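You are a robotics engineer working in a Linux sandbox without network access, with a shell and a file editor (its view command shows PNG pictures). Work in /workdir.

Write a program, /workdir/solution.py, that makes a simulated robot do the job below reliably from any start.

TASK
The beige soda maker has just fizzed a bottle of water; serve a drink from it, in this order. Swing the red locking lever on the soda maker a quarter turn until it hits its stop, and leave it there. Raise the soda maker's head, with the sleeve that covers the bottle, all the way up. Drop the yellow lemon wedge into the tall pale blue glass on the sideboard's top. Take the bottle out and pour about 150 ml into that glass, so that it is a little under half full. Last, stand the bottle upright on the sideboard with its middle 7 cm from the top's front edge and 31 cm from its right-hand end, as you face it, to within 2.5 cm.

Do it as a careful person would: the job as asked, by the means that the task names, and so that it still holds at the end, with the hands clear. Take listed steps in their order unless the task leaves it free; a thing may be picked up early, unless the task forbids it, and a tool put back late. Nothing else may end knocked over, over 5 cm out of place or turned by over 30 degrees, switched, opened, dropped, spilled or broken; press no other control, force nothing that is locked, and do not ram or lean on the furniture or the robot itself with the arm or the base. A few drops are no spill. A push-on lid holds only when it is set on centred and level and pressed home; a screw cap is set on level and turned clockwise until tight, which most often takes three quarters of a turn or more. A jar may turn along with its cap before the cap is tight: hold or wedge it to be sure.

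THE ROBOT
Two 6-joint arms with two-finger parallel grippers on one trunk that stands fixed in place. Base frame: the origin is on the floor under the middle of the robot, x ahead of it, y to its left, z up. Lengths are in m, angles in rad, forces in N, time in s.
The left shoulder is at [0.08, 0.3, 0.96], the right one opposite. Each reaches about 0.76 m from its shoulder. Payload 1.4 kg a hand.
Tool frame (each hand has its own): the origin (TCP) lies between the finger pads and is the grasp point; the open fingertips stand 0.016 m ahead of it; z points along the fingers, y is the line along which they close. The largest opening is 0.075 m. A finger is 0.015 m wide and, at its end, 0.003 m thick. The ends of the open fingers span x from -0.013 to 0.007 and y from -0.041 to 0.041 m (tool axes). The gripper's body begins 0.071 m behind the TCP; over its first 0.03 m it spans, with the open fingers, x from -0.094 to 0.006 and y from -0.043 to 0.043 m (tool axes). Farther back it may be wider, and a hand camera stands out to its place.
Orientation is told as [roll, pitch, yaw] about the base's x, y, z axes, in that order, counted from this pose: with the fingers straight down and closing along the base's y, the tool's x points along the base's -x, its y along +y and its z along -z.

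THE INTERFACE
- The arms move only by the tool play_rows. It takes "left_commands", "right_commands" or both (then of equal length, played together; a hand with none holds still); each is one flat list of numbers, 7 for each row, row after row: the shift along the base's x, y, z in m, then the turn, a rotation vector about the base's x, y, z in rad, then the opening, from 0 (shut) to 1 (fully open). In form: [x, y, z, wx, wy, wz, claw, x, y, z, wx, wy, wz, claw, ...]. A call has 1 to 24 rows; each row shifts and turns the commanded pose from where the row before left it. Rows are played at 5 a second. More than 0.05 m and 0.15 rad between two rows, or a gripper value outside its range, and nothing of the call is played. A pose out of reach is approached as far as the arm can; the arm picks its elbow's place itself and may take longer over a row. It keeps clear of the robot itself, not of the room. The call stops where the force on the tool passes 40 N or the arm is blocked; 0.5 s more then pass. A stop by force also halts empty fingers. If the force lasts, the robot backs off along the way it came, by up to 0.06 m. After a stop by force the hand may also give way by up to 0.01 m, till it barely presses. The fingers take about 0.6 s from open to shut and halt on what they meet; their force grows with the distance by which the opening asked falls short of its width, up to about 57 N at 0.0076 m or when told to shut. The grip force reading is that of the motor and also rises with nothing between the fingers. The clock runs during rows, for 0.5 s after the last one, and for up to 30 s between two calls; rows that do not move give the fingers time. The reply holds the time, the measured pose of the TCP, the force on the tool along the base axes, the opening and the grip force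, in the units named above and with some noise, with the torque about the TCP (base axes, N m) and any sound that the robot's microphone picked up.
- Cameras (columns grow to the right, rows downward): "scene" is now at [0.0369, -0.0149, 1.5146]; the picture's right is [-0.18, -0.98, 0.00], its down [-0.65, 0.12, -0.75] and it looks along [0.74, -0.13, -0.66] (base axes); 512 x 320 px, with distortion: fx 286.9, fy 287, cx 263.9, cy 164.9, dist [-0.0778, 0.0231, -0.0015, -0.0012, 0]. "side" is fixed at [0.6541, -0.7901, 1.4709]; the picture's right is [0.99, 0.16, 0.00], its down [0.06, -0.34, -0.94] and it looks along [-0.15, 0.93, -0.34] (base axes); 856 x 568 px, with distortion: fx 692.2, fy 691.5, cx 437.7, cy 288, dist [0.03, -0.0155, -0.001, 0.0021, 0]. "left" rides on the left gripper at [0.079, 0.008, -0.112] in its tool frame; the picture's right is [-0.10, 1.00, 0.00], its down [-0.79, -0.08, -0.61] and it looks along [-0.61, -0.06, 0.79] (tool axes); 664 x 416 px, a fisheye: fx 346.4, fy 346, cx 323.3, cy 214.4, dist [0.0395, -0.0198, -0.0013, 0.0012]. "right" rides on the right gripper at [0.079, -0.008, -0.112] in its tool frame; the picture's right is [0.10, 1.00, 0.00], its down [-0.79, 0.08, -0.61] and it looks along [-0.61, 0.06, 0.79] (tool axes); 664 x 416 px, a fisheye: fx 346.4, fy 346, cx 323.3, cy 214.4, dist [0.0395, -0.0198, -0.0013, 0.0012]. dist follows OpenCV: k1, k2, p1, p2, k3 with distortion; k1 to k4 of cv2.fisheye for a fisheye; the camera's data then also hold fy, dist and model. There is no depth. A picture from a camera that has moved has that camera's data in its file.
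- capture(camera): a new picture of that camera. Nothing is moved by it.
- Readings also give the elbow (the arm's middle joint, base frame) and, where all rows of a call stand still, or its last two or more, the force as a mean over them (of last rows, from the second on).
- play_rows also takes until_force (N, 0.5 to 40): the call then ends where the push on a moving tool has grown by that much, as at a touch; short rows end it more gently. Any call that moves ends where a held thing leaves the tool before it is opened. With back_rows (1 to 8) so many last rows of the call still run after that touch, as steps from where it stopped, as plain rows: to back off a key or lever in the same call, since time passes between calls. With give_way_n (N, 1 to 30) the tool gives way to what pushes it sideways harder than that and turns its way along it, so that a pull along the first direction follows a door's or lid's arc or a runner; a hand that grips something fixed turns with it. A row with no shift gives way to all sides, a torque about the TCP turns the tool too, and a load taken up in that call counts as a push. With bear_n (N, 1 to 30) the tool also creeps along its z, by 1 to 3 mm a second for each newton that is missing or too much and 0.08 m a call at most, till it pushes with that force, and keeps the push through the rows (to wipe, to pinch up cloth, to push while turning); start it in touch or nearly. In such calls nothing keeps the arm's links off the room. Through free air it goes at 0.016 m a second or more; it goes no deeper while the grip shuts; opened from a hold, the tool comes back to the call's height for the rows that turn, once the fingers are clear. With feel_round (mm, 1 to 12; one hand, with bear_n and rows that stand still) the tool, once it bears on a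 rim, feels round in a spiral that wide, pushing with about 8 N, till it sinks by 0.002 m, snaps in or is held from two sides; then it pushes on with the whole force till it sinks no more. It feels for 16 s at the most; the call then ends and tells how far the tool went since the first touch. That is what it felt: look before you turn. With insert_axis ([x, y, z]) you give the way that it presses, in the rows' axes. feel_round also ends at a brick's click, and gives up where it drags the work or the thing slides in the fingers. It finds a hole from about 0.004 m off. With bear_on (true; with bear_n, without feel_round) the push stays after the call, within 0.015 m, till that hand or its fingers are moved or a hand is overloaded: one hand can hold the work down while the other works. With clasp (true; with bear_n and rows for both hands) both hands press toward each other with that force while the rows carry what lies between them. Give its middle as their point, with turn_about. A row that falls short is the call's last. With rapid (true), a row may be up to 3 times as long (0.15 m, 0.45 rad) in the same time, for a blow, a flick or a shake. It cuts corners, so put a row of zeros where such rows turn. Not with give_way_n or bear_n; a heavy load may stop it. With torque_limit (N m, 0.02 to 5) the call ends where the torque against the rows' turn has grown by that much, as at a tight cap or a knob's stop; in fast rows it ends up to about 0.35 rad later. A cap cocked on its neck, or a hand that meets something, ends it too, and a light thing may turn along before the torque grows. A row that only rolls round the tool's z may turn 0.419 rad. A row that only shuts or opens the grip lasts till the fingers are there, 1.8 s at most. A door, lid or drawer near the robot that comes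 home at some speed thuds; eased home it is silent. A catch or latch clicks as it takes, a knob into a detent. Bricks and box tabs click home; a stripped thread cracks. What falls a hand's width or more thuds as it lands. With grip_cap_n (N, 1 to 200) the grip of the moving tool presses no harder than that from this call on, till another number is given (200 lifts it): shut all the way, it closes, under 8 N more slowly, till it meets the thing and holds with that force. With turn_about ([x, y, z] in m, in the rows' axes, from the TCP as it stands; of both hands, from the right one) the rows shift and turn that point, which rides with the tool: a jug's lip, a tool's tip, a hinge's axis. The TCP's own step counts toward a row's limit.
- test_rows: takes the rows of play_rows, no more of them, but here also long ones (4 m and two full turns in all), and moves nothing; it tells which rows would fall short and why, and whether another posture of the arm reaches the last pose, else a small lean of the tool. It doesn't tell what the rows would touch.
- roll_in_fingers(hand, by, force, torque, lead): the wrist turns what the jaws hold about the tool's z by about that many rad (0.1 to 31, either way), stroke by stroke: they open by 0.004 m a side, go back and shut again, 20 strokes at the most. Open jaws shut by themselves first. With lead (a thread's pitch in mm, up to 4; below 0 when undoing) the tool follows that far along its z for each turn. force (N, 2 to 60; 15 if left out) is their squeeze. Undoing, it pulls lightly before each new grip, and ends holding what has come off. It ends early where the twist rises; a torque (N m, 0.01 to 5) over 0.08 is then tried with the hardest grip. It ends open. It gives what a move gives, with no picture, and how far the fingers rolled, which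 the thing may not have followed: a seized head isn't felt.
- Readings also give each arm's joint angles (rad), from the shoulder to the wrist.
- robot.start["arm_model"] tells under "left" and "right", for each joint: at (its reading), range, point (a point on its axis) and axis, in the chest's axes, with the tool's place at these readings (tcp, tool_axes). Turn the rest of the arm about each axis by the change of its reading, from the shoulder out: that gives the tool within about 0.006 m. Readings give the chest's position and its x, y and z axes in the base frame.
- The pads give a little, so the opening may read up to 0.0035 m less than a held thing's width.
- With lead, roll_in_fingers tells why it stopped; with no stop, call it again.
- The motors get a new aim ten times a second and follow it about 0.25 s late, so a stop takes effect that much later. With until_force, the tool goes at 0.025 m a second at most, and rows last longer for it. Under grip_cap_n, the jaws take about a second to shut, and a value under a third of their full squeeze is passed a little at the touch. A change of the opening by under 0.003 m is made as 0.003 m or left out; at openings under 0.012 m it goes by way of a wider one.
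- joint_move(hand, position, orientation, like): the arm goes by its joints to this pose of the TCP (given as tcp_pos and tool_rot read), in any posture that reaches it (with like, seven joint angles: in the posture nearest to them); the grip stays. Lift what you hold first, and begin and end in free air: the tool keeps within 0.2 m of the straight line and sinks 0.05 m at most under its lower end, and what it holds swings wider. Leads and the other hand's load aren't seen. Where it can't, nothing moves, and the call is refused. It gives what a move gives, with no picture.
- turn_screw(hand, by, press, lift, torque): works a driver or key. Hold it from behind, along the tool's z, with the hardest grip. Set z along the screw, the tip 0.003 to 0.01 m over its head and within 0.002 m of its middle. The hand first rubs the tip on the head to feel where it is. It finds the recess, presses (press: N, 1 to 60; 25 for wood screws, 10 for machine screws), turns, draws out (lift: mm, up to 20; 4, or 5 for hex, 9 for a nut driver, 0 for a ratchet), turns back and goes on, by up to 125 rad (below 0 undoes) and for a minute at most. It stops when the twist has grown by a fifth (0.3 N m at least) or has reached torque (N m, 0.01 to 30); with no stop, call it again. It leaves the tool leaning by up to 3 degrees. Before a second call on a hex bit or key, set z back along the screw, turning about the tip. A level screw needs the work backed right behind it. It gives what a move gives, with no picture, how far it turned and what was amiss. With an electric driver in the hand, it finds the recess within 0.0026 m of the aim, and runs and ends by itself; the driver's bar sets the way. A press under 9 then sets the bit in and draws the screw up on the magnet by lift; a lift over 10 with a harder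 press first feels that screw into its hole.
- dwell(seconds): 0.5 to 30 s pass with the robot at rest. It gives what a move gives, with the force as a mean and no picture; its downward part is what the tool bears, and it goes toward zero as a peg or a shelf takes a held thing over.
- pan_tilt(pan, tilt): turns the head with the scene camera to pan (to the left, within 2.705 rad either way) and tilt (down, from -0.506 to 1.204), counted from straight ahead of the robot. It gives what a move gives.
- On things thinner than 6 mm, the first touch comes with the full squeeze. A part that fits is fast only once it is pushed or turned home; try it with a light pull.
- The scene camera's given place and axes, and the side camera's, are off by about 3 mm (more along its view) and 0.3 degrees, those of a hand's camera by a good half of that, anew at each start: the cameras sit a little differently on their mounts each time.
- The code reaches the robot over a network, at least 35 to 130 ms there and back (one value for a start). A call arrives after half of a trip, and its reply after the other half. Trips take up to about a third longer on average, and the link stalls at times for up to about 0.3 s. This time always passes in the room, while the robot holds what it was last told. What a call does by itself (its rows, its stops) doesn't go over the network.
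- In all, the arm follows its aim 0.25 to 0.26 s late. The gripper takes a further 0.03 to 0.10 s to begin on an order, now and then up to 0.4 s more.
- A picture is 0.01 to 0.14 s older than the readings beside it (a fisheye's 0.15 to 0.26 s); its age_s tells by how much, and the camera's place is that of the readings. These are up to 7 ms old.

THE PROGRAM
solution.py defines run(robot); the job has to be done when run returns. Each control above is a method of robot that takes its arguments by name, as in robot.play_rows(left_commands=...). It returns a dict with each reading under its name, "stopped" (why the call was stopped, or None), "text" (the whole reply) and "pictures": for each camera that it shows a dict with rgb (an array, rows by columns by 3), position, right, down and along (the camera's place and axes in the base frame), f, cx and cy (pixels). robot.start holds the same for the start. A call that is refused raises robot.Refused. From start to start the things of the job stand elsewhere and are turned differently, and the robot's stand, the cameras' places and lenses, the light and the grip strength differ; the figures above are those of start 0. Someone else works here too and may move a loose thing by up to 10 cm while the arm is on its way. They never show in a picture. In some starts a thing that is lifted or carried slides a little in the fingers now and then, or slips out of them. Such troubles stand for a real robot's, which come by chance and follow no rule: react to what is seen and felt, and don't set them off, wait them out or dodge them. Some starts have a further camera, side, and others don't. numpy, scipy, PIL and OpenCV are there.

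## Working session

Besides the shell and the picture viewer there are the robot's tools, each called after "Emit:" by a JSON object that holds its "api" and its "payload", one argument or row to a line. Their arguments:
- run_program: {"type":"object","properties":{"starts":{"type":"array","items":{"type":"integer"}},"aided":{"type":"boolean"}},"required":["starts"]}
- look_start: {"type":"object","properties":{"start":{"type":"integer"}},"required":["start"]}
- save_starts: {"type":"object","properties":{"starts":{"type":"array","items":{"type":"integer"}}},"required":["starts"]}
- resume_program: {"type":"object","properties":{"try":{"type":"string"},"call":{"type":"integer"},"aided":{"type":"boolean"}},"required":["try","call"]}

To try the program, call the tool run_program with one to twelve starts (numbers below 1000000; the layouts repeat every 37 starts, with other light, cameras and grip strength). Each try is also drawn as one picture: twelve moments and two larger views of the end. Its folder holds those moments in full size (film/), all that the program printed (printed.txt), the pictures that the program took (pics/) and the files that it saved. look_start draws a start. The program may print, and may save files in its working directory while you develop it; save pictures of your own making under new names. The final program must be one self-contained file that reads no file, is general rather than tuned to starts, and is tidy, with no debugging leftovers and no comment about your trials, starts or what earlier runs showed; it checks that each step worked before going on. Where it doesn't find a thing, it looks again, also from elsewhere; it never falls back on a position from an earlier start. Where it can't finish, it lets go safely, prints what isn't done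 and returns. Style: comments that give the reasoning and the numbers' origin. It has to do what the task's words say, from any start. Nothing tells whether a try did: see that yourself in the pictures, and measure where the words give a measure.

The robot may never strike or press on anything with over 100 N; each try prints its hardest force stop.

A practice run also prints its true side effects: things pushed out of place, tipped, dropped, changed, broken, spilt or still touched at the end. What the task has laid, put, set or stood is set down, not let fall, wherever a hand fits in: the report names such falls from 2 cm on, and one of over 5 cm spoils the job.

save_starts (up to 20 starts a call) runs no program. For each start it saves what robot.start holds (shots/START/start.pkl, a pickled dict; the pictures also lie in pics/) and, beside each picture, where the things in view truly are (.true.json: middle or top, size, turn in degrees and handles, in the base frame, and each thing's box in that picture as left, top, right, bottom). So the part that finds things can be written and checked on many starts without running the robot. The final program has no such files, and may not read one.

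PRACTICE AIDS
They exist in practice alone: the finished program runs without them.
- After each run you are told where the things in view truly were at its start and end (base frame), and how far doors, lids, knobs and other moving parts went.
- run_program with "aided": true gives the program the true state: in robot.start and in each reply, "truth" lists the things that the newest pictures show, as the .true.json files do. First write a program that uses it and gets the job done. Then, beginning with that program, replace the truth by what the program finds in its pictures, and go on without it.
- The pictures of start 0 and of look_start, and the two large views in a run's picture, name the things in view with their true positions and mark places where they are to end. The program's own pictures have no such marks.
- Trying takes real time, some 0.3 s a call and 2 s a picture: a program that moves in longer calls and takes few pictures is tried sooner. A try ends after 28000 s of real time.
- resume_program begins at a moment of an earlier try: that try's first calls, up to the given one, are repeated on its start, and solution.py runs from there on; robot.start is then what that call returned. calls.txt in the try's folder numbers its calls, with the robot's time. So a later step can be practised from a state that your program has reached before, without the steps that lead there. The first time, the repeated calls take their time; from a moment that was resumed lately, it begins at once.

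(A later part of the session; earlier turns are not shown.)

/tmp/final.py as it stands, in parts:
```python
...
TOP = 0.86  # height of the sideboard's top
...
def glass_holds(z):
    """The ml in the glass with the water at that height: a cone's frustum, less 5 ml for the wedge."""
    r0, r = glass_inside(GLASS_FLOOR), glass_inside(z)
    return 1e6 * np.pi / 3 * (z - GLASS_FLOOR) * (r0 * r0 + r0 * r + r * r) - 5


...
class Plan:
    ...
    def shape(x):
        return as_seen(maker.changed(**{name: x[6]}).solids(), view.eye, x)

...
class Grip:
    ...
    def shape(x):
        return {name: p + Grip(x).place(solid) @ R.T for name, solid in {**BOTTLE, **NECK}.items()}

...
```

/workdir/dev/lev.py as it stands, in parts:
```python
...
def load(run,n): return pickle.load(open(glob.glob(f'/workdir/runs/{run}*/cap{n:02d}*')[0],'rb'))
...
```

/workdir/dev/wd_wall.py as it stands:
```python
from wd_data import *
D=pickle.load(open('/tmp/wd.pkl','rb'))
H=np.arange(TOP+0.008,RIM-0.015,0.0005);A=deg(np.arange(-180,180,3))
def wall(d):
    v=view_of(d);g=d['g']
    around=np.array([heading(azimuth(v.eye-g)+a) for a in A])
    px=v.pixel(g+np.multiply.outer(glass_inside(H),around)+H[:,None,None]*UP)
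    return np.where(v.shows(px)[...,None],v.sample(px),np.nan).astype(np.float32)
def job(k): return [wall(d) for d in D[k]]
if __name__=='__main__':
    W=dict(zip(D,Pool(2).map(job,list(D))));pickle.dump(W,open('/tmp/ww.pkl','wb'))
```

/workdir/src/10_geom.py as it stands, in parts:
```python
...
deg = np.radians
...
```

View /workdir/v/a.png

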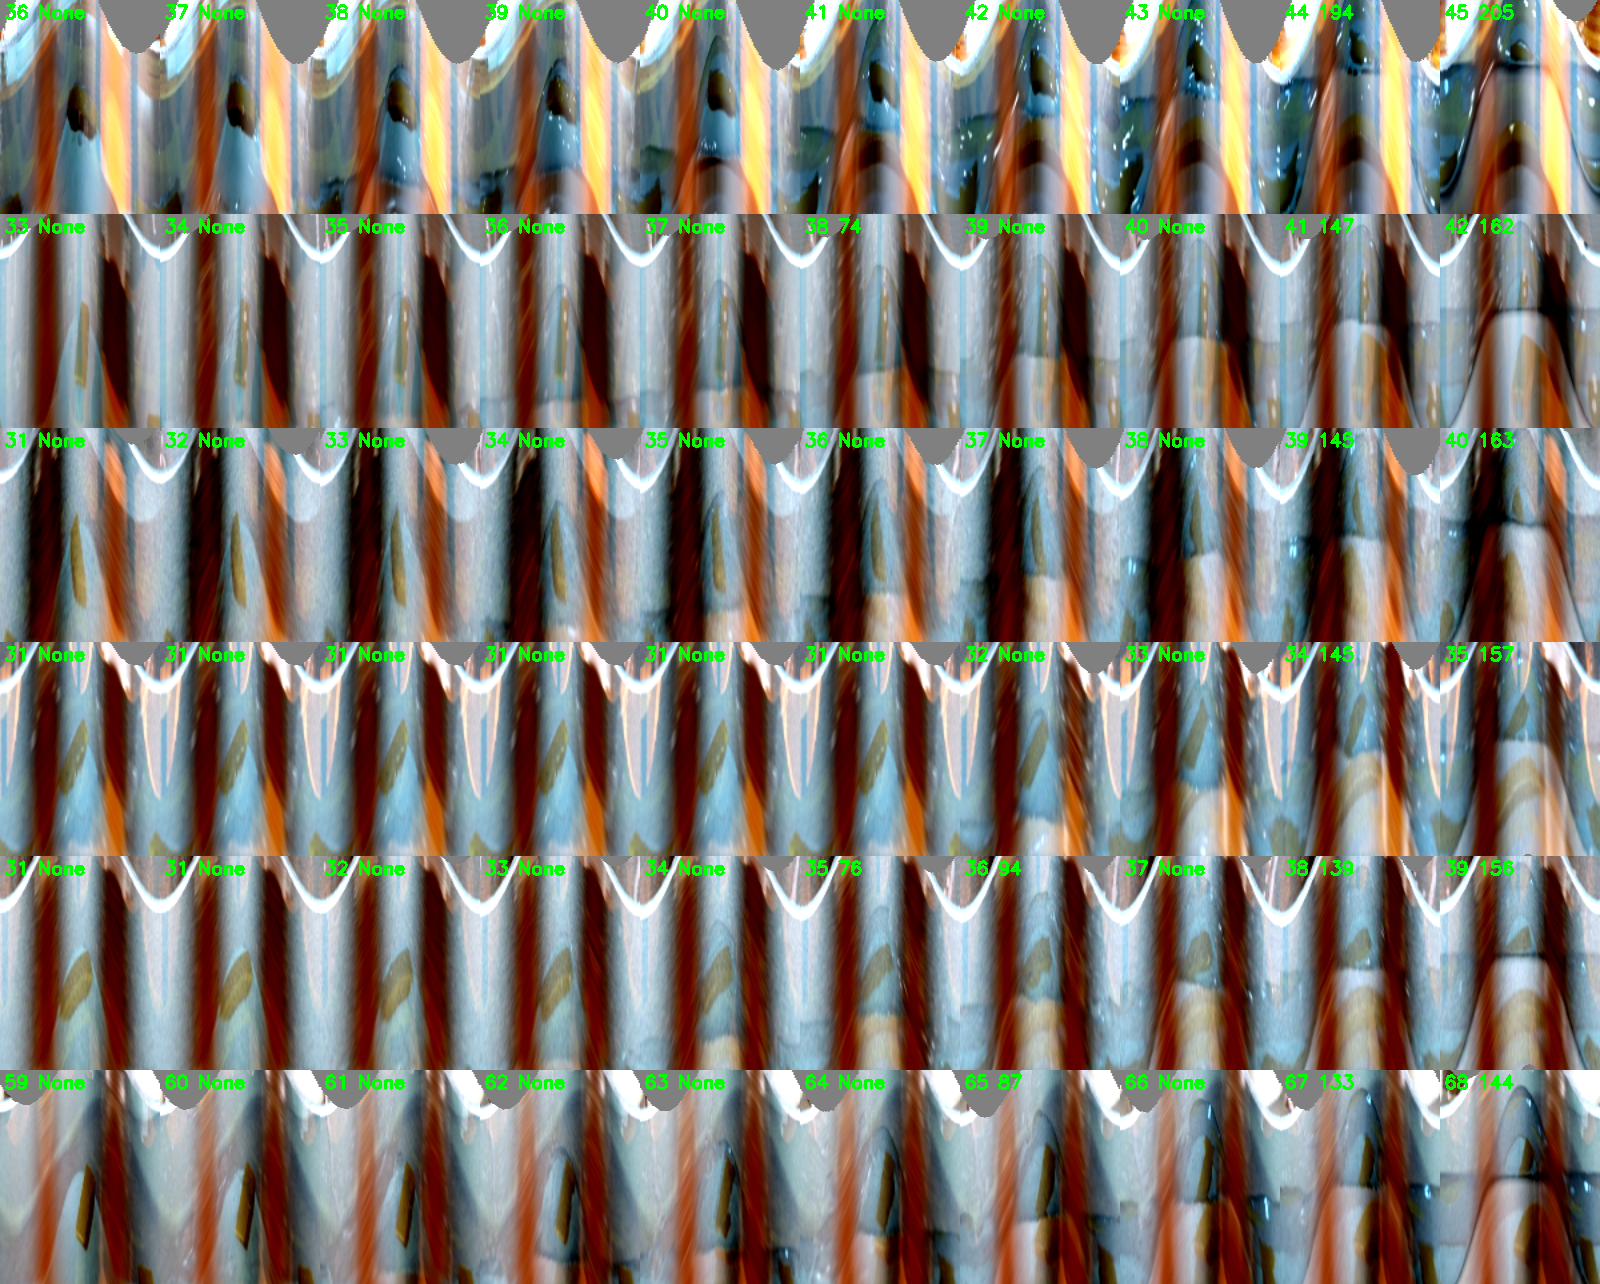

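```bash
cd /workdir/dev && cat > wd_s.py <<'EOF'
from wd_wall import *
W=pickle.load(open('/tmp/ww.pkl','rb'))
NEAR=np.abs(A)<deg(50);FAR=np.abs(A)>deg(125)
def feats(w,k=5,sig=(1.2,1.5)):
    w=gaussian_filter(w,(*sig,0),mode=("nearest","wrap","nearest"))
    under,at,over=w[:-2*k],w[k:-k],w[2*k:]
    return under,at,over,H[k:-k]
def slosh(e,sector,tilts=(-4,-2,0,2,4)):
    # mean along lines that slope across the sector
    idx=np.nonzero(sector)[0];out=[]
    for t in tilts:
        sh=np.round(t*np.sin(A[idx])).astype(int)
        rows=np.clip(np.arange(len(e))[:,None]+sh,0,len(e)-1)
        out.append(e[rows,idx].mean(1))
    return np.array(out)
def score(w):
    u,a,o,h=feats(w)
    c=lambda x,m: np.nan_to_num(np.clip(x,-m,m))
    st=u-o;ln=np.minimum(u,o)-a
    near=c(st[...,0],0.04)+0.5*c(st[...,1],0.08)+c(ln[...,0],0.03)
    far=-c(st[...,0],0.04)+c(ln[...,0],0.03)
    n=slosh(near,NEAR);f=slosh(far,FAR)
    f=np.max([np.roll(f,k,1) for k in (-4,-2,0,2,4,6)],0)
    return (n+f).max(0),h
if __name__=='__main__':
    for k in D:
        out=[]
        for d,w in zip(D[k],W[k]):
            s,h=score(w);s[h<TOP+0.015]=0;out.append(f"{glass_holds(h[s.argmax()]):.0f}:{s.max()*1000:.0f}")
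        print(k[:3],k[9:13],' '.join(out[-14:]),'|',D[k][-1]['now'] and round(D[k][-1]['now']))
EOF
python3 wd_s.py
```

```text
036 0 199:16 171:20 166:17 163:22 162:22 163:26 169:20 303:20 169:17 20:60 44:70 56:85 58:121 | None
036 1 19:48 31:64 44:60 47:75 76:52 74:113 74:114 86:112 93:111 103:106 114:105 129:117 147:101 160:96 | 162
036 10 224:23 232:23 113:16 104:14 107:18 110:26 15:71 24:77 50:98 73:95 99:82 120:84 150:54 154:70 | 154
036 14 61:18 66:15 67:13 69:12 72:14 15:12 52:12 69:11 73:11 76:12 54:10 58:13 55:20 | None
036 2 213:5 69:12 15:48 48:74 66:96 91:78 119:73 138:73 150:53 153:92 | 154
036 23 235:16 238:22 235:22 240:12 229:12 232:9 61:7 55:9 61:11 205:11 48:9 63:7 230:19 | None
039 0 203:20 246:18 15:55 27:90 41:75 80:46 99:65 122:84 151:88 160:99 | 163
039 1 284:43 291:33 299:20 43:32 58:58 81:76 106:48 128:69 142:89 148:76 160:115 | 160
039 14 281:17 283:18 32:19 20:81 40:78 66:71 86:71 110:78 133:68 156:94 | 157
039 23 281:23 21:55 27:85 47:67 76:52 104:57 128:78 150:84 162:95 | 165
039 5 304:14 16:22 15:25 27:87 41:75 73:74 97:83 117:86 142:80 150:82 | 153
042 10 240:45 16:29 20:33 15:37 253:24 256:32 264:36 56:38 20:27 24:28 28:32 126:49 25:44 147:66 | 147
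042 14 29:10 15:8 23:14 17:74 39:100 48:99 54:81 74:73 91:95 100:88 133:78 136:96 | 139
042 20 17:19 15:18 23:18 203:21 202:23 19:31 17:35 24:52 29:60 62:59 87:67 104:78 129:48 144:118 | 147
042 26 214:10 151:17 194:13 15:23 15:49 35:79 58:93 84:58 103:56 133:93 150:113 | 151
042 33 19:64 242:22 246:16 258:18 23:70 33:62 43:42 89:49 104:64 135:39 148:79 | 151
042 7 232:22 234:30 234:26 230:32 243:30 240:25 16:45 37:71 48:76 80:70 106:86 129:83 147:67 151:101 | 151
044 12 213:22 210:18 235:19 224:22 15:54 37:83 54:83 79:82 97:80 122:72 148:60 156:99 | 157
044 17 56:18 56:21 56:21 61:20 62:24 62:32 23:45 45:71 62:67 96:64 120:63 131:75 139:64 144:83 | 145
044 21 145:29 133:33 139:30 15:50 23:74 32:89 50:96 66:90 84:98 110:99 135:83 150:82 | 150
044 27 90:51 90:47 87:77 90:47 91:39 90:42 91:38 90:39 93:32 91:32 93:27 93:27 93:27 93:60 | 93
044 28 213:28 123:26 23:111 33:88 48:97 54:116 54:97 73:100 89:87 101:92 110:83 136:75 156:64 168:68 | 168
044 3 304:12 224:12 219:14 17:22 15:72 43:99 59:102 87:108 112:111 138:61 150:92 | 150
044 34 15:21 211:19 15:25 31:90 51:92 79:84 109:92 129:69 144:91 | 144
044 5 15:44 15:20 15:115 15:97 25:123 37:88 52:123 67:123 84:125 96:106 119:110 136:101 148:91 156:107 | 157
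045 19 91:35 90:39 89:34 21:76 47:93 69:97 91:81 61:27 142:48 153:73 | 156
045 25 278:17 283:17 15:15 21:93 51:87 76:70 90:88 128:84 141:84 | 142
045 27 251:20 255:22 258:20 23:78 37:89 61:79 83:81 110:54 136:50 141:93 | 142
045 8 237:18 235:16 234:21 240:15 21:54 37:51 52:64 79:73 100:65 128:56 135:91 | 138
050 374 15:30 15:25 15:29 47:83 77:73 96:78 117:67 147:56 163:64 | 163
050 376 194:19 208:17 15:47 39:56 62:72 83:69 114:39 139:59 144:93 | 145
050 385 246:28 113:20 15:41 35:62 47:67 69:71 91:63 112:81 135:87 151:58 | 148
050 386 240:17 234:18 21:45 27:90 40:99 73:74 94:89 120:89 145:72 150:97 | 151
050 392 271:20 74:18 74:23 15:57 31:93 55:79 76:81 99:48 126:42 147:46 151:83 | 151
050 394 230:39 234:17 229:24 237:31 16:58 28:89 45:57 62:65 87:80 107:54 132:72 141:122 | 144
050 399 15:65 47:92 90:85 141:53 160:70 | 157
050 400 29:24 242:24 15:34 39:66 61:68 90:60 103:94 142:77 144:130 | 144
050 401 106:38 104:41 21:78 43:98 66:99 91:82 123:68 72:45 145:74 | 147
050 402 205:14 197:16 203:16 15:50 29:81 48:95 74:62 99:94 122:87 145:64 153:93 | 153
050 405 27:20 24:18 20:25 20:76 39:87 62:82 86:70 119:64 145:62 156:73 | 163
052 409 263:17 15:26 19:70 23:93 48:98 91:55 99:85 141:69 153:53 141:93 | 144
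052 410 303:15 77:26 15:71 37:79 55:101 81:78 106:57 56:36 148:81 | 147
052 411 96:34 96:41 94:44 23:80 43:97 67:111 90:87 114:49 139:52 150:71 | 151
052 418 227:15 227:16 230:16 15:21 15:45 32:82 55:103 77:100 103:93 123:88 138:75 141:81 | 144
052 420 237:13 238:15 243:18 117:14 242:14 21:61 48:76 58:72 90:58 112:52 139:57 145:86 | 145
052 423 23:22 28:20 15:21 25:67 43:62 59:97 74:80 110:61 135:98 145:111 | 145
052 429 15:21 125:12 27:43 25:68 51:66 76:75 103:93 117:76 139:39 141:93 | 142
052 434 251:22 253:19 15:21 29:80 51:87 70:76 97:68 132:67 145:92 | 147
052 436 126:22 131:27 15:46 41:83 72:81 91:76 106:60 135:47 154:86 | 156
052 455 25:12 214:13 213:10 132:17 15:51 24:92 47:97 66:66 90:91 110:87 132:79 136:119 | 136
053 444 191:22 21:20 20:40 23:74 36:93 70:56 97:102 131:69 135:112 | 136
053 445 94:10 41:11 185:10 45:15 109:17 15:39 23:62 44:95 73:75 94:83 112:76 141:58 150:86 | 151
053 452 227:29 230:22 229:25 25:78 45:76 63:67 87:81 112:64 138:70 151:103 | 154
053 453 245:22 248:20 15:41 29:75 44:81 66:107 90:90 114:81 132:79 139:95 | 139
053 456 242:26 234:21 29:74 56:111 79:110 103:92 132:70 141:107 | 142
053 459 242:22 16:23 15:51 28:85 44:78 58:67 89:81 117:69 135:81 147:104 | 150
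053 462 238:24 159:20 246:23 39:72 52:71 63:53 112:51 131:56 156:66 196:103 202:90 | 205
053 463 229:18 226:19 15:63 29:89 50:88 67:87 100:94 125:69 139:68 147:99 | 148
053 470 229:16 230:18 70:15 16:47 44:74 61:98 90:94 116:60 142:60 144:117 | 147
053 472 238:21 246:16 15:46 31:103 47:89 74:83 103:56 116:65 135:76 144:88 | 145
053 477 243:23 258:25 253:28 15:65 28:75 41:87 69:54 91:42 117:51 144:58 153:93 | 156
053 480 232:19 229:22 224:25 16:62 32:96 50:98 74:101 96:78 122:75 147:68 160:93 | 162
```

```bash
cd /workdir/dev && cat > wd_opt.py <<'EOF'
from wd_s import *
from scipy.optimize import minimize
from scipy.special import logsumexp
# labels by a path that only rises
def labels(k):
    S=[score(w) for w in W[k]];h=S[0][1];ml=glass_holds(h);P=np.array([s for s,_ in S])
    P=np.c_[np.full(len(P),0.04),np.where(ml>12,P,-1)];m=np.r_[0,ml]
    d=m[None]-m[:,None];T=np.where((d<-14)|(d>62),-9,-2e-6*(d-15)**2*(m[None]>0))
    V=P[0]-9*(m>(70 if k!='044_start27' else 0));B=[]
    for p in P[1:]: X=V[:,None]+T;B.append(X.argmax(0));V=X.max(0)+p
    path=[V.argmax()]
    for b in B[::-1]: path.append(b[path[-1]])
    return [None if j==0 else h[j-1] for j in path[::-1]]
KEYS=[k for k in D if not k.startswith('036') and k!='042_start10']
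try: LAB=pickle.load(open('/tmp/wl.pkl','rb'))
except Exception: LAB={}
for k in KEYS:
    if k not in LAB: LAB[k]=labels(k)
pickle.dump(LAB,open('/tmp/wl.pkl','wb'))
if __name__=='__main__':
    for k in KEYS: print(k,len(LAB[k]),' '.join('-' if l is None else f"{glass_holds(l):.0f}" for l in LAB[k][-30:]))
EOF
python3 wd_opt.py | cut -c1-130
```

```text
039_start0 10 - - 15 27 41 80 99 122 151 160
039_start1 11 - - - - 58 81 106 128 142 148 160
039_start14 10 - - - 20 40 66 86 110 133 156
039_start23 9 - 21 27 47 76 104 128 150 162
039_start5 10 - - - 27 41 73 97 117 142 150
042_start14 12 - - - 17 39 48 54 74 91 100 133 136
042_start20 14 - - - - - - - 24 29 62 87 104 129 144
042_start26 11 - - - - 15 35 58 84 103 133 150
042_start33 11 13 - - - 23 33 43 89 104 135 148
042_start7 14 - - - - - - 16 37 48 80 106 129 147 151
044_start12 12 - - - - 15 37 54 79 97 122 148 156
044_start17 14 - - - - - - 23 45 62 96 120 131 139 144
044_start21 12 - - - 13 23 32 50 66 84 110 135 150
044_start27 305 87 87 87 87 87 87 87 86 86 86 87 87 87 87 87 87 90 90 87 90 91 90 91 90 93 91 93 93 93 93
044_start28 22 - - - - - - - - - - 23 33 48 54 54 73 89 101 110 136 156 168
044_start3 11 - - - - 13 43 59 87 112 138 150
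044_start34 9 - - - 31 51 79 109 129 144
044_start5 33 - - - - - - - - - - - - - - - - 13 - 13 13 25 37 52 67 84 96 119 136 148 156
045_start19 10 - - - 21 47 69 91 117 142 153
045_start25 9 - - - 21 51 76 91 128 141
045_start27 10 - - - 23 39 61 83 110 136 141
045_start8 11 - - - - 21 37 52 79 100 128 135
050_start374 9 - - - 47 77 96 117 147 163
050_start376 9 - - 15 39 62 83 114 139 144
050_start385 10 - - 13 35 47 69 91 112 135 151
050_start386 10 - - 21 27 40 73 94 120 145 150
050_start392 11 - - - 13 31 55 76 99 126 147 151
050_start394 12 - - - - 16 28 45 62 87 107 132 141
050_start399 5 13 47 90 141 160
050_start400 9 - - - 39 61 90 103 142 144
050_start401 9 - - 21 43 66 91 123 142 145
050_start402 11 - - - 13 29 48 74 99 122 145 153
050_start405 10 - - - 20 39 62 86 119 145 156
052_start409 10 - - 19 23 48 91 99 141 153 141
052_start410 9 - - 13 37 55 81 106 136 148
052_start411 10 - - - 23 43 67 90 114 139 150
052_start418 12 - - - - 15 32 55 77 103 123 138 141
052_start420 12 - - - - - 21 48 58 90 112 139 145
052_start423 10 - - - 25 43 59 74 110 135 145
052_start429 10 - - 25 25 51 76 103 117 139 141
052_start434 9 - - - 29 51 70 97 132 145
052_start436 9 - - 13 41 72 91 106 135 154
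052_start455 12 - - - - 13 24 47 66 90 110 132 136
053_start444 9 - - - 23 36 70 97 131 135
053_start445 13 - - - - - 13 23 44 73 94 112 139 150
053_start452 10 - - - 25 45 63 87 112 138 151
053_start453 10 - - 13 29 44 66 90 114 132 139
053_start456 8 - - 29 56 79 103 132 141
053_start459 10 - - 15 28 44 58 89 117 135 147
053_start462 11 - - - 39 52 63 112 131 156 196 202
053_start463 10 - - 15 29 50 67 100 125 139 147
053_start470 10 - - - 16 44 61 90 116 142 144
053_start472 10 - - 13 31 47 74 103 116 135 144
053_start477 11 - - - 15 28 41 69 91 117 144 153
053_start480 11 - - - 16 32 50 74 96 122 147 160
```

```bash
cd /workdir/dev && cat > wd_fit.py <<'EOF'
from wd_opt import *
import itertools
KEYS=[k for k in KEYS if k!='044_start27']
FR=[(k,i) for k in KEYS for i in range(len(W[k]))]
def planes(w,k,sig,near,far,clips,tilts):
    u,a,o,h=feats(w,k,sig);c=lambda x,m: np.nan_to_num(np.clip(x,-m,m))
    st=u-o;ln=np.minimum(u,o)-a;mid=(u+o)/2-a
    F=[c(st[...,0],clips[0]),c(st[...,1],clips[1]),c(st[...,2],clips[2]),c(ln[...,0],clips[3]),c(mid[...,0],clips[3]),np.abs(c(st[...,0],clips[0])),np.abs(c(st[...,1],clips[1]))]
    N=np.abs(A)<deg(near);Fa=np.abs(A)>deg(far)
    return np.stack([slosh(f,N,tilts) for f in F],-1).astype(np.float32),np.stack([slosh(f,Fa,tilts) for f in F],-1).astype(np.float32),h
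def evaluate(k=5,sig=(1.2,1.5),near=50,far=125,clips=(0.04,0.08,0.04,0.03),tilts=(-4,-2,0,2,4),rolls=(-4,-2,0,2,4,6),use=None,w0=None,verbose=False,iters=3):
    P=[planes(W[kk][i],k,sig,near,far,clips,tilts) for kk,i in FR];h=P[0][2];ok=(h>TOP+0.019)&(h<TOP+0.1)
    N=np.array([p[0] for p in P]);F=np.array([p[1] for p in P]);nf=N.shape[-1]
    lab=np.array([LAB[kk][i] or 0 for kk,i in FR]);pos=lab>TOP+0.022;neg=lab==0;sel=pos|neg
    w=np.array(w0 if w0 is not None else [1,0.5,0,1,0,0,0,-1,0,0,1,0,0,0],float)*100
    use=np.ones(2*nf,bool) if use is None else np.array(use,bool)
    good=np.abs(h[None,ok]-lab[:,None])<0.0035;dontcare=(np.abs(h[None,ok]-lab[:,None])<0.006)&~good
    b=4.0
    for it in range(iters+1):
        sn=N@w[:nf];sf=F@w[nf:];R=np.array([np.roll(sf,r,2) for r in rolls]);ri=R.argmax(0);tot=sn+R.max(0);ti=tot.argmax(1)
        fi,hi=np.indices(ti.shape);r=np.array(rolls)[ri[fi,ti,hi]]
        X=np.concatenate([N[fi,ti,hi],F[fi,ti,(hi-r)%len(h)]],-1)[:,ok]
        if it==iters: break
        def loss(z):
            s=X[sel][...,use]@z[:-1]-z[-1];s=np.where(dontcare[sel],-99,s);al=np.c_[s,np.zeros(len(s))];tg=np.c_[good[sel],neg[sel]]
            la=logsumexp(al,1);lt=logsumexp(np.where(tg,al,-1e9),1);G=(np.exp(al-la[:,None])-np.where(tg,np.exp(al-lt[:,None]),0))[:,:-1]
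            return (la-lt).sum()+2e-5*(z[:-1]**2).sum(),np.r_[np.einsum('ij,ijk->k',G,X[sel][...,use])+4e-5*z[:-1],-G.sum()]
        res=minimize(loss,np.r_[w[use],b],jac=True,method='L-BFGS-B');w=np.zeros(2*nf);w[use]=res.x[:-1];b=res.x[-1]
    s=X@w;t=np.where(good,s,-99).max(1);o=np.where(good|dontcare,-99,s).max(1)
    print(f"loss {res.fun if iters else 0:.1f} true pct",np.percentile(t[pos],[0,1,5,50]).round(1),'empty',np.percentile(o[neg],[100,99,95,50]).round(1),'margin',np.percentile((t-o)[pos],[0,1,5,50]).round(1),'b %.1f'%b,'w',w.round().astype(int).tolist(),flush=True)
    if verbose:
        for j in np.argsort(np.where(pos,t,99))[:6]: print('  low',FR[j],D[FR[j][0]][FR[j][1]]['n'],round(glass_holds(lab[j])),t[j].round(1),o[j].round(1))
        for j in np.argsort(-np.where(neg,o,-99))[:6]: print('  false',FR[j],D[FR[j][0]][FR[j][1]]['n'],round(glass_holds(h[ok][s[j].argmax()])),o[j].round(1))
        for j in np.argsort(np.where(pos,t-o,99))[:4]: print('  margin',FR[j],D[FR[j][0]][FR[j][1]]['n'],round(glass_holds(lab[j])),round(glass_holds(h[ok][np.where(good|dontcare,-99,s)[j].argmax()])),t[j].round(1),o[j].round(1))
    return w
if __name__=='__main__':
    evaluate(iters=0,verbose=True);evaluate(verbose=True)
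    for kw in (dict(k=3,sig=(0.8,1.5)),dict(k=7,sig=(1.6,1.5)),dict(near=40),dict(near=65),dict(far=110),dict(far=140),dict(clips=(0.02,0.04,0.02,0.015)),dict(clips=(0.08,0.16,0.08,0.06)),dict(tilts=(0,)),dict(tilts=(-6,-3,0,3,6)),dict(rolls=(0,2,4)),dict(rolls=(-8,-6,-4,-2,0,2,4,6,8))):
        print(kw,end=' ');evaluate(**kw)
EOF
time python3 wd_fit.py
```

```text
loss 0.0 true pct [2.7 3.9 4.9 7.9] empty [4.4 4.1 3.4 1.9] margin [-1.8  1.1  2.3  5.6] b 4.0 w [100, 50, 0, 100, 0, 0, 0, -100, 0, 0, 100, 0, 0, 0]
  low ('050_start401', 7) 38 142 2.7 4.5
  low ('045_start19', 7) 41 117 2.7 2.7
  low ('052_start410', 7) 47 136 3.4 3.6
  low ('042_start33', 9) 38 135 3.9 2.1
  low ('052_start429', 8) 52 139 3.9 1.1
  low ('050_start376', 6) 37 114 3.9 2.7
  false ('052_start411', 2) 33 94 4.4
  false ('052_start411', 1) 32 96 4.1
  false ('050_start401', 1) 32 104 4.1
  false ('045_start19', 1) 35 90 3.9
  false ('050_start394', 0) 57 230 3.9
  false ('050_start401', 0) 31 106 3.8
  margin ('050_start401', 7) 38 142 72 2.7 4.5
  margin ('052_start410', 7) 47 136 56 3.4 3.6
  margin ('045_start19', 7) 41 117 61 2.7 2.7
  margin ('052_start411', 7) 38 114 69 4.9 3.9
loss 5.4 true pct [21.1 21.4 23.2 30.2] empty [19.3 15.5 13.7 10.5] margin [ 4.8  7.5 10.1 17.9] b 19.9 w [216, 82, -44, 166, 165, 19, 99, -122, 18, 16, -24, 37, 122, -6]
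  low ('052_start409', 5) 55 91 21.1 12.4
  low ('042_start20', 9) 39 62 21.2 13.8
  low ('039_start0', 5) 35 80 21.3 11.0
  low ('042_start33', 6) 35 43 21.4 9.7
  low ('042_start33', 7) 36 89 21.4 11.8
  low ('053_start477', 7) 39 91 21.6 11.0
  false ('039_start1', 3) 30 43 19.3
  false ('045_start19', 1) 35 91 15.5
  false ('052_start411', 2) 33 96 15.4
  false ('044_start28', 9) 65 122 15.3
  false ('052_start411', 1) 32 96 15.0
  false ('050_start401', 1) 32 106 15.0
  margin ('050_start394', 6) 63 45 28 22.8 18.0
  margin ('053_start462', 6) 41 112 197 21.9 16.9
  margin ('053_start462', 5) 40 63 81 22.6 15.3
  margin ('042_start20', 9) 39 62 44 21.2 13.8
{'k': 3, 'sig': (0.8, 1.5)} loss 8.1 true pct [15.9 17.7 19.9 25.7] empty [17.1 12.2 10.4  7.5] margin [ 6.5  7.3 10.4 17.3] b 16.3 w [304, 95, -71, 119, 149, 44, 63, -76, 38, -72, -16, 58, 106, -4]
{'k': 7, 'sig': (1.6, 1.5)} loss 3.8 true pct [25.1 25.6 27.1 32.9] empty [22.3 18.9 17.5 13. ] margin [ 3.8  5.6  9.4 17. ] b 23.4 w [172, 84, -73, 97, 156, 78, 100, -136, 9, 40, -50, -17, 104, 2]
{'near': 40} loss 5.2 true pct [21.5 22.7 24.5 31.4] empty [20.2 16.9 14.9 11.5] margin [ 4.2  7.3 10.6 18. ] b 21.1 w [197, 72, -44, 162, 154, 20, 103, -132, 13, 12, -10, 38, 130, 12]
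{'near': 65} loss 6.9 true pct [19.6 21.7 24.1 30.4] empty [21.7 15.9 14.5 11.3] margin [ 3.3  6.8  9.5 17.1] b 20.1 w [230, 96, -74, 143, 176, 59, 108, -156, 22, 28, 4, -33, 116, -21]
{'far': 110} loss 5.5 true pct [20.3 21.1 23.3 30. ] empty [19.5 15.2 13.6 10.2] margin [ 4.9  6.8 10.3 17.9] b 19.7 w [213, 82, -44, 161, 168, 37, 85, -113, 23, 24, -21, 77, 131, 12]
{'far': 140} loss 5.6 true pct [20.4 21.4 23.3 30.1] empty [19.2 15.8 13.8 10.6] margin [ 4.   7.5 10.2 17.8] b 20.0 w [231, 85, -47, 175, 160, 3, 109, -115, 15, 28, -4, 23, 92, 0]
{'clips': (0.02, 0.04, 0.02, 0.015)} loss 10.9 true pct [20.2 20.8 22.9 28.1] empty [21.  16.1 15.  11.8] margin [ 2.7  4.6  7.8 13.8] b 20.1 w [284, 116, -116, 241, 187, 140, 164, -128, 11, 49, 45, 146, 142, 76]
{'clips': (0.08, 0.16, 0.08, 0.06)} loss 3.8 true pct [19.4 21.1 23.9 29.8] empty [19.  15.2 12.8  8.4] margin [ 4.7  8.  11.4 19.5] b 19.6 w [220, 73, -27, 21, 54, 29, 48, -111, 46, -55, 81, 25, -18, 32]
{'tilts': (0,)} loss 7.0 true pct [20.4 22.  24.  30.7] empty [22.1 17.  15.6 11.6] margin [ 3.3  6.   9.2 16.7] b 21.0 w [231, 85, -78, 122, 32, 55, 121, -150, 30, 7, 33, 32, 145, -6]
{'tilts': (-6, -3, 0, 3, 6)} loss 5.0 true pct [21.6 22.1 24.3 30.2] empty [19.4 16.  13.9 10.9] margin [ 4.7  7.4 10.1 17.5] b 20.6 w [214, 82, -44, 164, 163, 26, 104, -118, 22, 6, -33, 24, 106, 4]
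{'rolls': (0, 2, 4)} loss 5.5 true pct [20.4 20.8 22.8 29.4] empty [18.7 15.  13.2 10.1] margin [ 4.7  7.7 10.4 18.3] b 19.4 w [215, 84, -46, 182, 171, 24, 94, -108, 23, 12, -37, 44, 116, -1]
{'rolls': (-8, -6, -4, -2, 0, 2, 4, 6, 8)} loss 5.4 true pct [21.6 21.8 23.8 30.7] empty [19.7 15.9 14.5 11. ] margin [ 4.8  6.3  9.7 17. ] b 20.5 w [220, 81, -43, 155, 164, 21, 102, -137, 19, 9, -3, 41, 116, 0]
real	2m58.922s
user	4m55.491s
sys	0m2.386s
```

```bash
cd /workdir/dev && cat > wd_fit2.py <<'EOF'
from wd_fit import *
names='b w g ln mid |b| |w|'.split()
def U(n,f): return [x in n.split() for x in names]+[x in f.split() for x in names]
def job(a):
    n,f,kw=a;import io,contextlib;s=io.StringIO()
    with contextlib.redirect_stdout(s): evaluate(use=U(n,f),w0=np.array(U(n,f))*[2,.8,0,.5,1,0,.5,-1,0,0,.5,0,0,0],**kw)
    return f"{n} / {f} {kw} {s.getvalue()}"
J=[]
for kw in (dict(clips=(0.08,0.16,0.08,0.06),tilts=(0,),rolls=(0,2,4)),dict(clips=(0.08,0.16,0.08,0.06),tilts=(0,),rolls=(0,)),dict(clips=(0.08,0.16,0.08,0.06),tilts=(-3,0,3),rolls=(0,2,4)),dict(k=7,sig=(1.6,1.5),clips=(0.08,0.16,0.08,0.06),tilts=(0,),rolls=(0,2,4))):
    for n,f in (('b w','b'),('b w mid','b'),('b w mid |w|','b'),('b w mid |w|','b ln'),('b w mid |w|','b |b|')): J.append((n,f,kw))
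for r in Pool(2).imap(job,J): print(r,end='')
EOF
OMP_NUM_THREADS=1 OPENBLAS_NUM_THREADS=1 python3 wd_fit2.py | sed 's/.clips.: (0.08, 0.16, 0.08, 0.06), //'
```

```text
b w / b {'tilts': (0,), 'rolls': (0, 2, 4)} loss 13.7 true pct [10.3 14.  17.2 24.6] empty [14.8 13.   8.9  5.7] margin [ 1.1  5.4  9.5 18.7] b 14.0 w [257, 87, 0, 0, 0, 0, 0, -109, 0, 0, 0, 0, 0, 0]
b w mid / b {'tilts': (0,), 'rolls': (0, 2, 4)} loss 8.3 true pct [14.3 15.5 18.9 26.9] empty [17.4 12.2  9.7  6.8] margin [ 2.4  7.8 11.2 20.3] b 15.2 w [206, 86, 0, 0, 206, 0, 0, -129, 0, 0, 0, 0, 0, 0]
b w mid |w| / b {'tilts': (0,), 'rolls': (0, 2, 4)} loss 7.2 true pct [16.1 17.6 20.2 27. ] empty [19.2 13.5 10.4  7.6] margin [ 3.2  7.9 11.1 19.6] b 16.8 w [185, 62, 0, 0, 178, 0, 41, -117, 0, 0, 0, 0, 0, 0]
b w mid |w| / b ln {'tilts': (0,), 'rolls': (0, 2, 4)} loss 7.0 true pct [15.2 16.9 19.5 26.9] empty [18.1 13.1 10.   6.8] margin [ 4.7  7.9 11.5 20.3] b 16.3 w [192, 64, 0, 0, 180, 0, 37, -138, 0, 0, 69, 0, 0, 0]
b w mid |w| / b |b| {'tilts': (0,), 'rolls': (0, 2, 4)} loss 7.0 true pct [16.3 17.7 20.3 26.8] empty [19.8 13.4 10.4  7.9] margin [ 3.   8.7 11.2 18.9] b 17.0 w [186, 61, 0, 0, 152, 0, 42, -84, 0, 0, 0, 0, 41, 0]
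b w / b {'tilts': (0,), 'rolls': (0,)} loss 13.8 true pct [10.4 13.6 16.9 24.4] empty [14.9 12.9  9.1  6. ] margin [ 1.8  5.1  9.6 18.4] b 13.9 w [256, 85, 0, 0, 0, 0, 0, -122, 0, 0, 0, 0, 0, 0]
b w mid / b {'tilts': (0,), 'rolls': (0,)} loss 8.5 true pct [14.3 15.4 18.2 26.6] empty [17.4 12.  10.   6.9] margin [ 3.3  7.7 10.9 20.3] b 15.1 w [208, 85, 0, 0, 197, 0, 0, -137, 0, 0, 0, 0, 0, 0]
b w mid |w| / b {'tilts': (0,), 'rolls': (0,)} loss 7.5 true pct [15.7 16.5 19.9 26.6] empty [19.  13.2 10.1  7.3] margin [ 4.   7.3 11.4 19.4] b 16.4 w [189, 63, 0, 0, 170, 0, 38, -120, 0, 0, 0, 0, 0, 0]
b w mid |w| / b ln {'tilts': (0,), 'rolls': (0,)} loss 7.5 true pct [15.7 16.4 19.7 26.6] empty [18.8 13.2 10.   7.1] margin [ 4.6  7.3 11.1 19.6] b 16.3 w [192, 64, 0, 0, 171, 0, 38, -126, 0, 0, 20, 0, 0, 0]
b w mid |w| / b |b| {'tilts': (0,), 'rolls': (0,)} loss 7.3 true pct [16.1 17.  20.3 26.3] empty [19.7 13.2 10.3  7.7] margin [ 3.9  7.5 11.2 18.6] b 16.7 w [190, 62, 0, 0, 134, 0, 40, -78, 0, 0, 0, 0, 50, 0]
b w / b {'tilts': (-3, 0, 3), 'rolls': (0, 2, 4)} loss 9.3 true pct [12.5 16.3 19.1 26.5] empty [15.3 13.5  9.1  6.1] margin [ 3.6  7.  10.8 19.6] b 15.2 w [271, 87, 0, 0, 0, 0, 0, -108, 0, 0, 0, 0, 0, 0]
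b w mid / b {'tilts': (-3, 0, 3), 'rolls': (0, 2, 4)} loss 5.7 true pct [15.4 17.1 19.3 25.8] empty [16.9 11.7  8.9  6.4] margin [ 4.2  9.3 11.3 19.9] b 15.8 w [196, 81, 0, 0, 188, 0, 0, -114, 0, 0, 0, 0, 0, 0]
b w mid |w| / b {'tilts': (-3, 0, 3), 'rolls': (0, 2, 4)} loss 5.2 true pct [17.7 19.3 21.3 26.9] empty [18.9 13.5 10.5  7.1] margin [ 5.1  9.3 11.5 19.7] b 17.8 w [195, 64, 0, 0, 145, 0, 40, -100, 0, 0, 0, 0, 0, 0]
b w mid |w| / b ln {'tilts': (-3, 0, 3), 'rolls': (0, 2, 4)} loss 4.8 true pct [18.6 19.6 21.8 28.7] empty [18.8 14.5 11.4  6.8] margin [ 8.2  8.9 12.7 21.7] b 18.3 w [217, 67, 0, 0, 134, 0, 45, -127, 0, 0, 104, 0, 0, 0]
b w mid |w| / b |b| {'tilts': (-3, 0, 3), 'rolls': (0, 2, 4)} loss 5.2 true pct [17.7 19.2 21.3 26.8] empty [18.9 13.3 10.4  7.3] margin [ 4.9  9.2 11.4 19.3] b 17.8 w [193, 63, 0, 0, 139, 0, 39, -77, 0, 0, 0, 0, 31, 0]
b w / b {'k': 7, 'sig': (1.6, 1.5), 'tilts': (0,), 'rolls': (0, 2, 4)} loss 18.2 true pct [10.3 14.6 17.6 26.2] empty [15.5 14.2 10.9  7.3] margin [ 0.6  2.   6.2 16.9] b 15.3 w [245, 89, 0, 0, 0, 0, 0, -138, 0, 0, 0, 0, 0, 0]
b w mid / b {'k': 7, 'sig': (1.6, 1.5), 'tilts': (0,), 'rolls': (0, 2, 4)} loss 5.6 true pct [17.9 19.6 23.  31.5] empty [16.  15.6 13.   9.7] margin [ 2.2  8.1 10.8 21.7] b 18.4 w [147, 94, 0, 0, 318, 0, 0, -164, 0, 0, 0, 0, 0, 0]
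b w mid |w| / b {'k': 7, 'sig': (1.6, 1.5), 'tilts': (0,), 'rolls': (0, 2, 4)} loss 3.8 true pct [23.7 24.9 27.4 34.6] empty [20.8 19.9 16.4 12.7] margin [ 2.9  7.8 11.5 21.3] b 23.2 w [155, 65, 0, 0, 216, 0, 72, -174, 0, 0, 0, 0, 0, 0]
b w mid |w| / b ln {'k': 7, 'sig': (1.6, 1.5), 'tilts': (0,), 'rolls': (0, 2, 4)} loss 3.8 true pct [23.9 25.4 27.6 34.7] empty [21.5 20.2 16.9 12.9] margin [ 2.7  7.8 11.5 21.2] b 23.5 w [151, 65, 0, 0, 221, 0, 73, -165, 0, 0, -27, 0, 0, 0]
b w mid |w| / b |b| {'k': 7, 'sig': (1.6, 1.5), 'tilts': (0,), 'rolls': (0, 2, 4)} loss 3.2 true pct [25.7 27.3 29.9 36.7] empty [24.2 21.2 18.2 14.5] margin [ 2.2  8.2 11.6 20.6] b 25.5 w [168, 62, 0, 0, 169, 0, 84, -101, 0, 0, 0, 0, 106, 0]
```

```bash
cd /workdir/dev && cat > wd_t.py <<'EOF'
from wd_opt import *
def lines(w,k=6,sig=(1.4,1.5),wt=(1,0.45,1.2,0.75)):
    u,a,o,h=feats(w,k,sig);c=lambda x,m: np.nan_to_num(np.clip(x,-m,m))
    st=u-o;near=wt[0]*c(st[...,0],0.08)+wt[1]*c(st[...,1],0.16)+wt[2]*c(((u+o)/2-a)[...,0],0.06)
    s=near[:,NEAR].mean(1)-wt[3]*c(st[...,0],0.08)[:,FAR].mean(1)
    ok=(h>TOP+0.019)&(h<TOP+0.105);return s[ok],h[ok]
for share,base,wid in ((0,0,1),(1,0.03,15),(1,0.02,15),(1,0,15),(0.5,0,15),(1,0.03,25),(1,0.04,25)):
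    T=[];E=[];M=[];err=[]
    for k in KEYS:
        if k=='044_start27': continue
        S=[lines(w) for w in W[k]];h=S[0][1];blank=share*np.maximum(maximum_filter(S[0][0],wid)-base,0)
        for i,((s,_),l) in enumerate(zip(S,LAB[k])):
            s=s-blank
            if l is None:
                if i and (k,i)!=('039_start1',3): E.append((s.max(),k,i,round(glass_holds(h[s.argmax()]))))
            elif l>TOP+0.025:
                g=np.abs(h-l)<0.0035;T.append((s[g].max(),k,i,round(glass_holds(l))));M.append(s[g].max()-s[np.abs(h-l)>0.006].max())
    T.sort();E.sort(reverse=True)
    print(share,base,wid,'true',(1000*np.percentile([t[0] for t in T],[0,1,5,50])).round(),'empty',(1000*np.percentile([t[0] for t in E],[100,99,95,50])).round(),'margin',(1000*np.percentile(M,[0,1,5,50])).round(),[t[1:] for t in T[:2]],[t[1:] for t in E[:3]])
for k in D:
    if k.startswith('036') or k=='042_start10': print(k,' '.join(f"{glass_holds(h[s.argmax()]):.0f}:{s.max()*1000:.0f}" for w in W[k][-14:] for s,h in [lines(w)]))
print(' '.join(f"{glass_holds(h[s.argmax()]):.0f}:{s.max()*1000:.0f}" for w in W['044_start27'][::12] for s,h in [lines(w)]))
EOF
python3 wd_t.py
```

```text
0 0 1 true [ 75.  86. 104. 149.] empty [72. 67. 56. 40.] margin [ 20.  41.  57. 111.] [('053_start462', 6, 112), ('045_start19', 7, 117)] [('052_start411', 2, 94), ('052_start411', 1, 96), ('050_start401', 1, 104)]
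1 0.03 15 true [ 75.  86. 104. 149.] empty [56. 48. 44. 33.] margin [ 20.  43.  56. 113.] [('053_start462', 6, 112), ('045_start19', 7, 117)] [('044_start28', 7, 221), ('044_start28', 8, 216), ('044_start17', 4, 194)]
1 0.02 15 true [ 75.  83. 102. 148.] empty [47. 46. 42. 27.] margin [ 22.  38.  56. 113.] [('045_start19', 7, 117), ('053_start462', 6, 112)] [('044_start5', 7, 237), ('044_start28', 7, 221), ('042_start20', 6, 208)]
1 0 15 true [ 55.  68.  89. 137.] empty [39. 39. 33. 10.] margin [ 17.  27.  53. 113.] [('045_start19', 7, 117), ('053_start462', 6, 112)] [('044_start5', 11, 230), ('044_start5', 12, 230), ('044_start5', 9, 232)]
0.5 0 15 true [ 66.  81.  97. 142.] empty [43. 42. 39. 23.] margin [ 22.  40.  55. 113.] [('045_start19', 7, 117), ('053_start462', 6, 112)] [('052_start411', 2, 94), ('044_start28', 7, 221), ('044_start5', 11, 230)]
1 0.03 25 true [ 75.  85. 103. 148.] empty [56. 48. 43. 33.] margin [ 22.  39.  56. 114.] [('053_start462', 6, 112), ('045_start19', 7, 117)] [('044_start28', 7, 221), ('044_start28', 8, 216), ('044_start17', 4, 194)]
1 0.04 25 true [ 75.  86. 103. 149.] empty [59. 54. 51. 37.] margin [ 20.  44.  56. 112.] [('053_start462', 6, 112), ('045_start19', 7, 117)] [('044_start28', 7, 221), ('052_start411', 2, 94), ('044_start12', 3, 227)]
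036_start0 203:46 191:42 179:51 180:58 180:57 180:57 173:60 171:59 171:50 25:70 43:132 56:136 58:173
036_start1 135:43 28:117 43:126 48:108 77:103 74:172 74:167 86:186 94:181 103:182 113:183 128:215 145:196 159:185
036_start10 213:40 224:44 216:35 207:38 207:39 200:34 189:29 25:129 48:156 72:154 97:160 119:156 147:150 153:137
036_start14 186:40 185:43 180:46 179:45 176:38 168:39 166:40 165:35 162:31 162:36 162:34 166:34 189:46
036_start2 216:28 210:28 199:15 45:148 63:172 90:166 116:155 135:157 147:140 151:163
036_start23 237:44 238:49 226:36 230:35 222:21 221:19 211:16 116:11 106:15 207:17 48:13 106:13 237:30
042_start10 242:52 179:42 165:42 250:44 203:40 31:49 29:47 189:48 188:54 186:67 27:72 128:101 132:102 145:112
251:47 120:39 55:169 77:128 80:124 83:147 91:133 90:135 90:142 91:156 91:154 90:130 89:160 89:179 89:147 91:148 86:126 90:60 91:123 91:126 89:139 89:157 87:170 86:155 84:103 87:62
```

```bash
cd /workdir/dev && grep -n "water_in\|unrolled\|watch_glass" -r ../src fake.py fake_patch.py harness.py | cut -c1-170; cat sub.py; cat fake_patch.py | head -60
```

```text
../src/40_finding.py:176:def unrolled(view, axis, radii, heights):
../src/40_finding.py:189:    wall, angles = unrolled(view, foot, BOTTLE_R - 0.001, heights)
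../src/40_finding.py:199:def water_in(view, glass):
../src/40_finding.py:204:    wall, angles = unrolled(view, glass, glass_inside(heights), heights)
../src/80_bottle.py:150:def watch_glass(work, arm):
../src/80_bottle.py:157:    return water_in(view, work.glass)
../src/80_bottle.py:168:        ml, now = watch_glass(work, plan.arm), plan.arm.readings["time_s"]
../src/80_bottle.py:202:            work.poured = watch_glass(work, arm) or work.poured
fake_patch.py:21:def water_in(v,g):
fake_patch.py:24:S.water_in=water_in
harness.py:60:_wrap(None, 'watch_glass', lambda r, *a: f"{r and round(r)} cap {REC.n}", True)
def sub(f,a,b,n=1):
    f='/workdir/src/'+f if not f.startswith('/') else f
    s=open(f).read();assert s.count(a)>=1,(f,a)
    if n==1: assert s.count(a)==1,(f,a,s.count(a))
    open(f,'w').write(s.replace(a,b))
def between(f,a,b,new):
    f='/workdir/src/'+f if not f.startswith('/') else f
    s=open(f).read();i=s.index(a);j=s.index(b,i);open(f,'w').write(s[:i]+new+s[j:])
S.find_maker=lambda v:(S.Maker(*R.L['maker']),np.zeros(6))
S.find_top=lambda v,m:S.Frame(*R.L['top'])
S.bottle_holds=lambda v,f:400.
S.find_glass=lambda v,s:R.L['glass']
S.find_lemon=lambda v,ok:R.L['lemon'] and S.Frame(*R.L['lemon'])
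S.find_near=lambda v,so,foot,w:R.work.maker.place([0.1,0.26,0.86]) if so is S.FILTER else foot
W.locate_maker=lambda w:w.picture()
def fix(w,arm,off=None,solids=None,least=0): R.t+=1;return arm.look()
W.fix=fix
def measure(w,arm,name,expected,off=None): R.t+=1.5;arm.look();return expected,0.01
W.measure=measure
S.touch_down=lambda arm,pose:(arm.follow([pose],0.05,rest=1),pose)[1]
lg=S.Arm.let_go
def let_go(arm,gap):
    p,Rm=arm.pose()
    if arm.holds=='wedge': R.L['lemon']=None if p[2]>0.95 else (*(p+Rm@S.PINCH)[:2],S.azimuth(Rm@(arm.load[-1,:3]-arm.load[0,:3])))
    lg(arm,gap)
S.Arm.let_go=let_go
S.floor_colours=lambda v,g:np.arange(10.)*(R.L['lemon'] is None)
S.seek=lambda *a,**k:S.Fit(np.zeros(6),np.ones(100))
def water_in(v,g):
    R.w=getattr(R,'w',0)+18
    return R.w if R.w>60 else None
S.water_in=water_in
S.sight_grip=lambda w,a:a.look()
W.read_lever=lambda w:w.picture()
S.under_neck=lambda v,f:f
_rt=S.Arm.rows_through
def rt(arm,poses,*a,**k):
    if arm.holds=='wedge':
        P=np.array([p+Rm@S.PINCH for p,Rm in S.along([arm.meant()]+poses)]);P=P[P[:,2]>0.885]
        if len(P): d=R.work.top.local(P)[:,:2].min(1);R.log.append(f"      EDGE {R.inside(STEPS)} {d[0]*1000:.0f} {d.min()*1000:.0f} {d[-1]*1000:.0f} zmax {P[:,2].max()*1000:.0f}")
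    return _rt(arm,poses,*a,**k)
S.Arm.rows_through=rt
```

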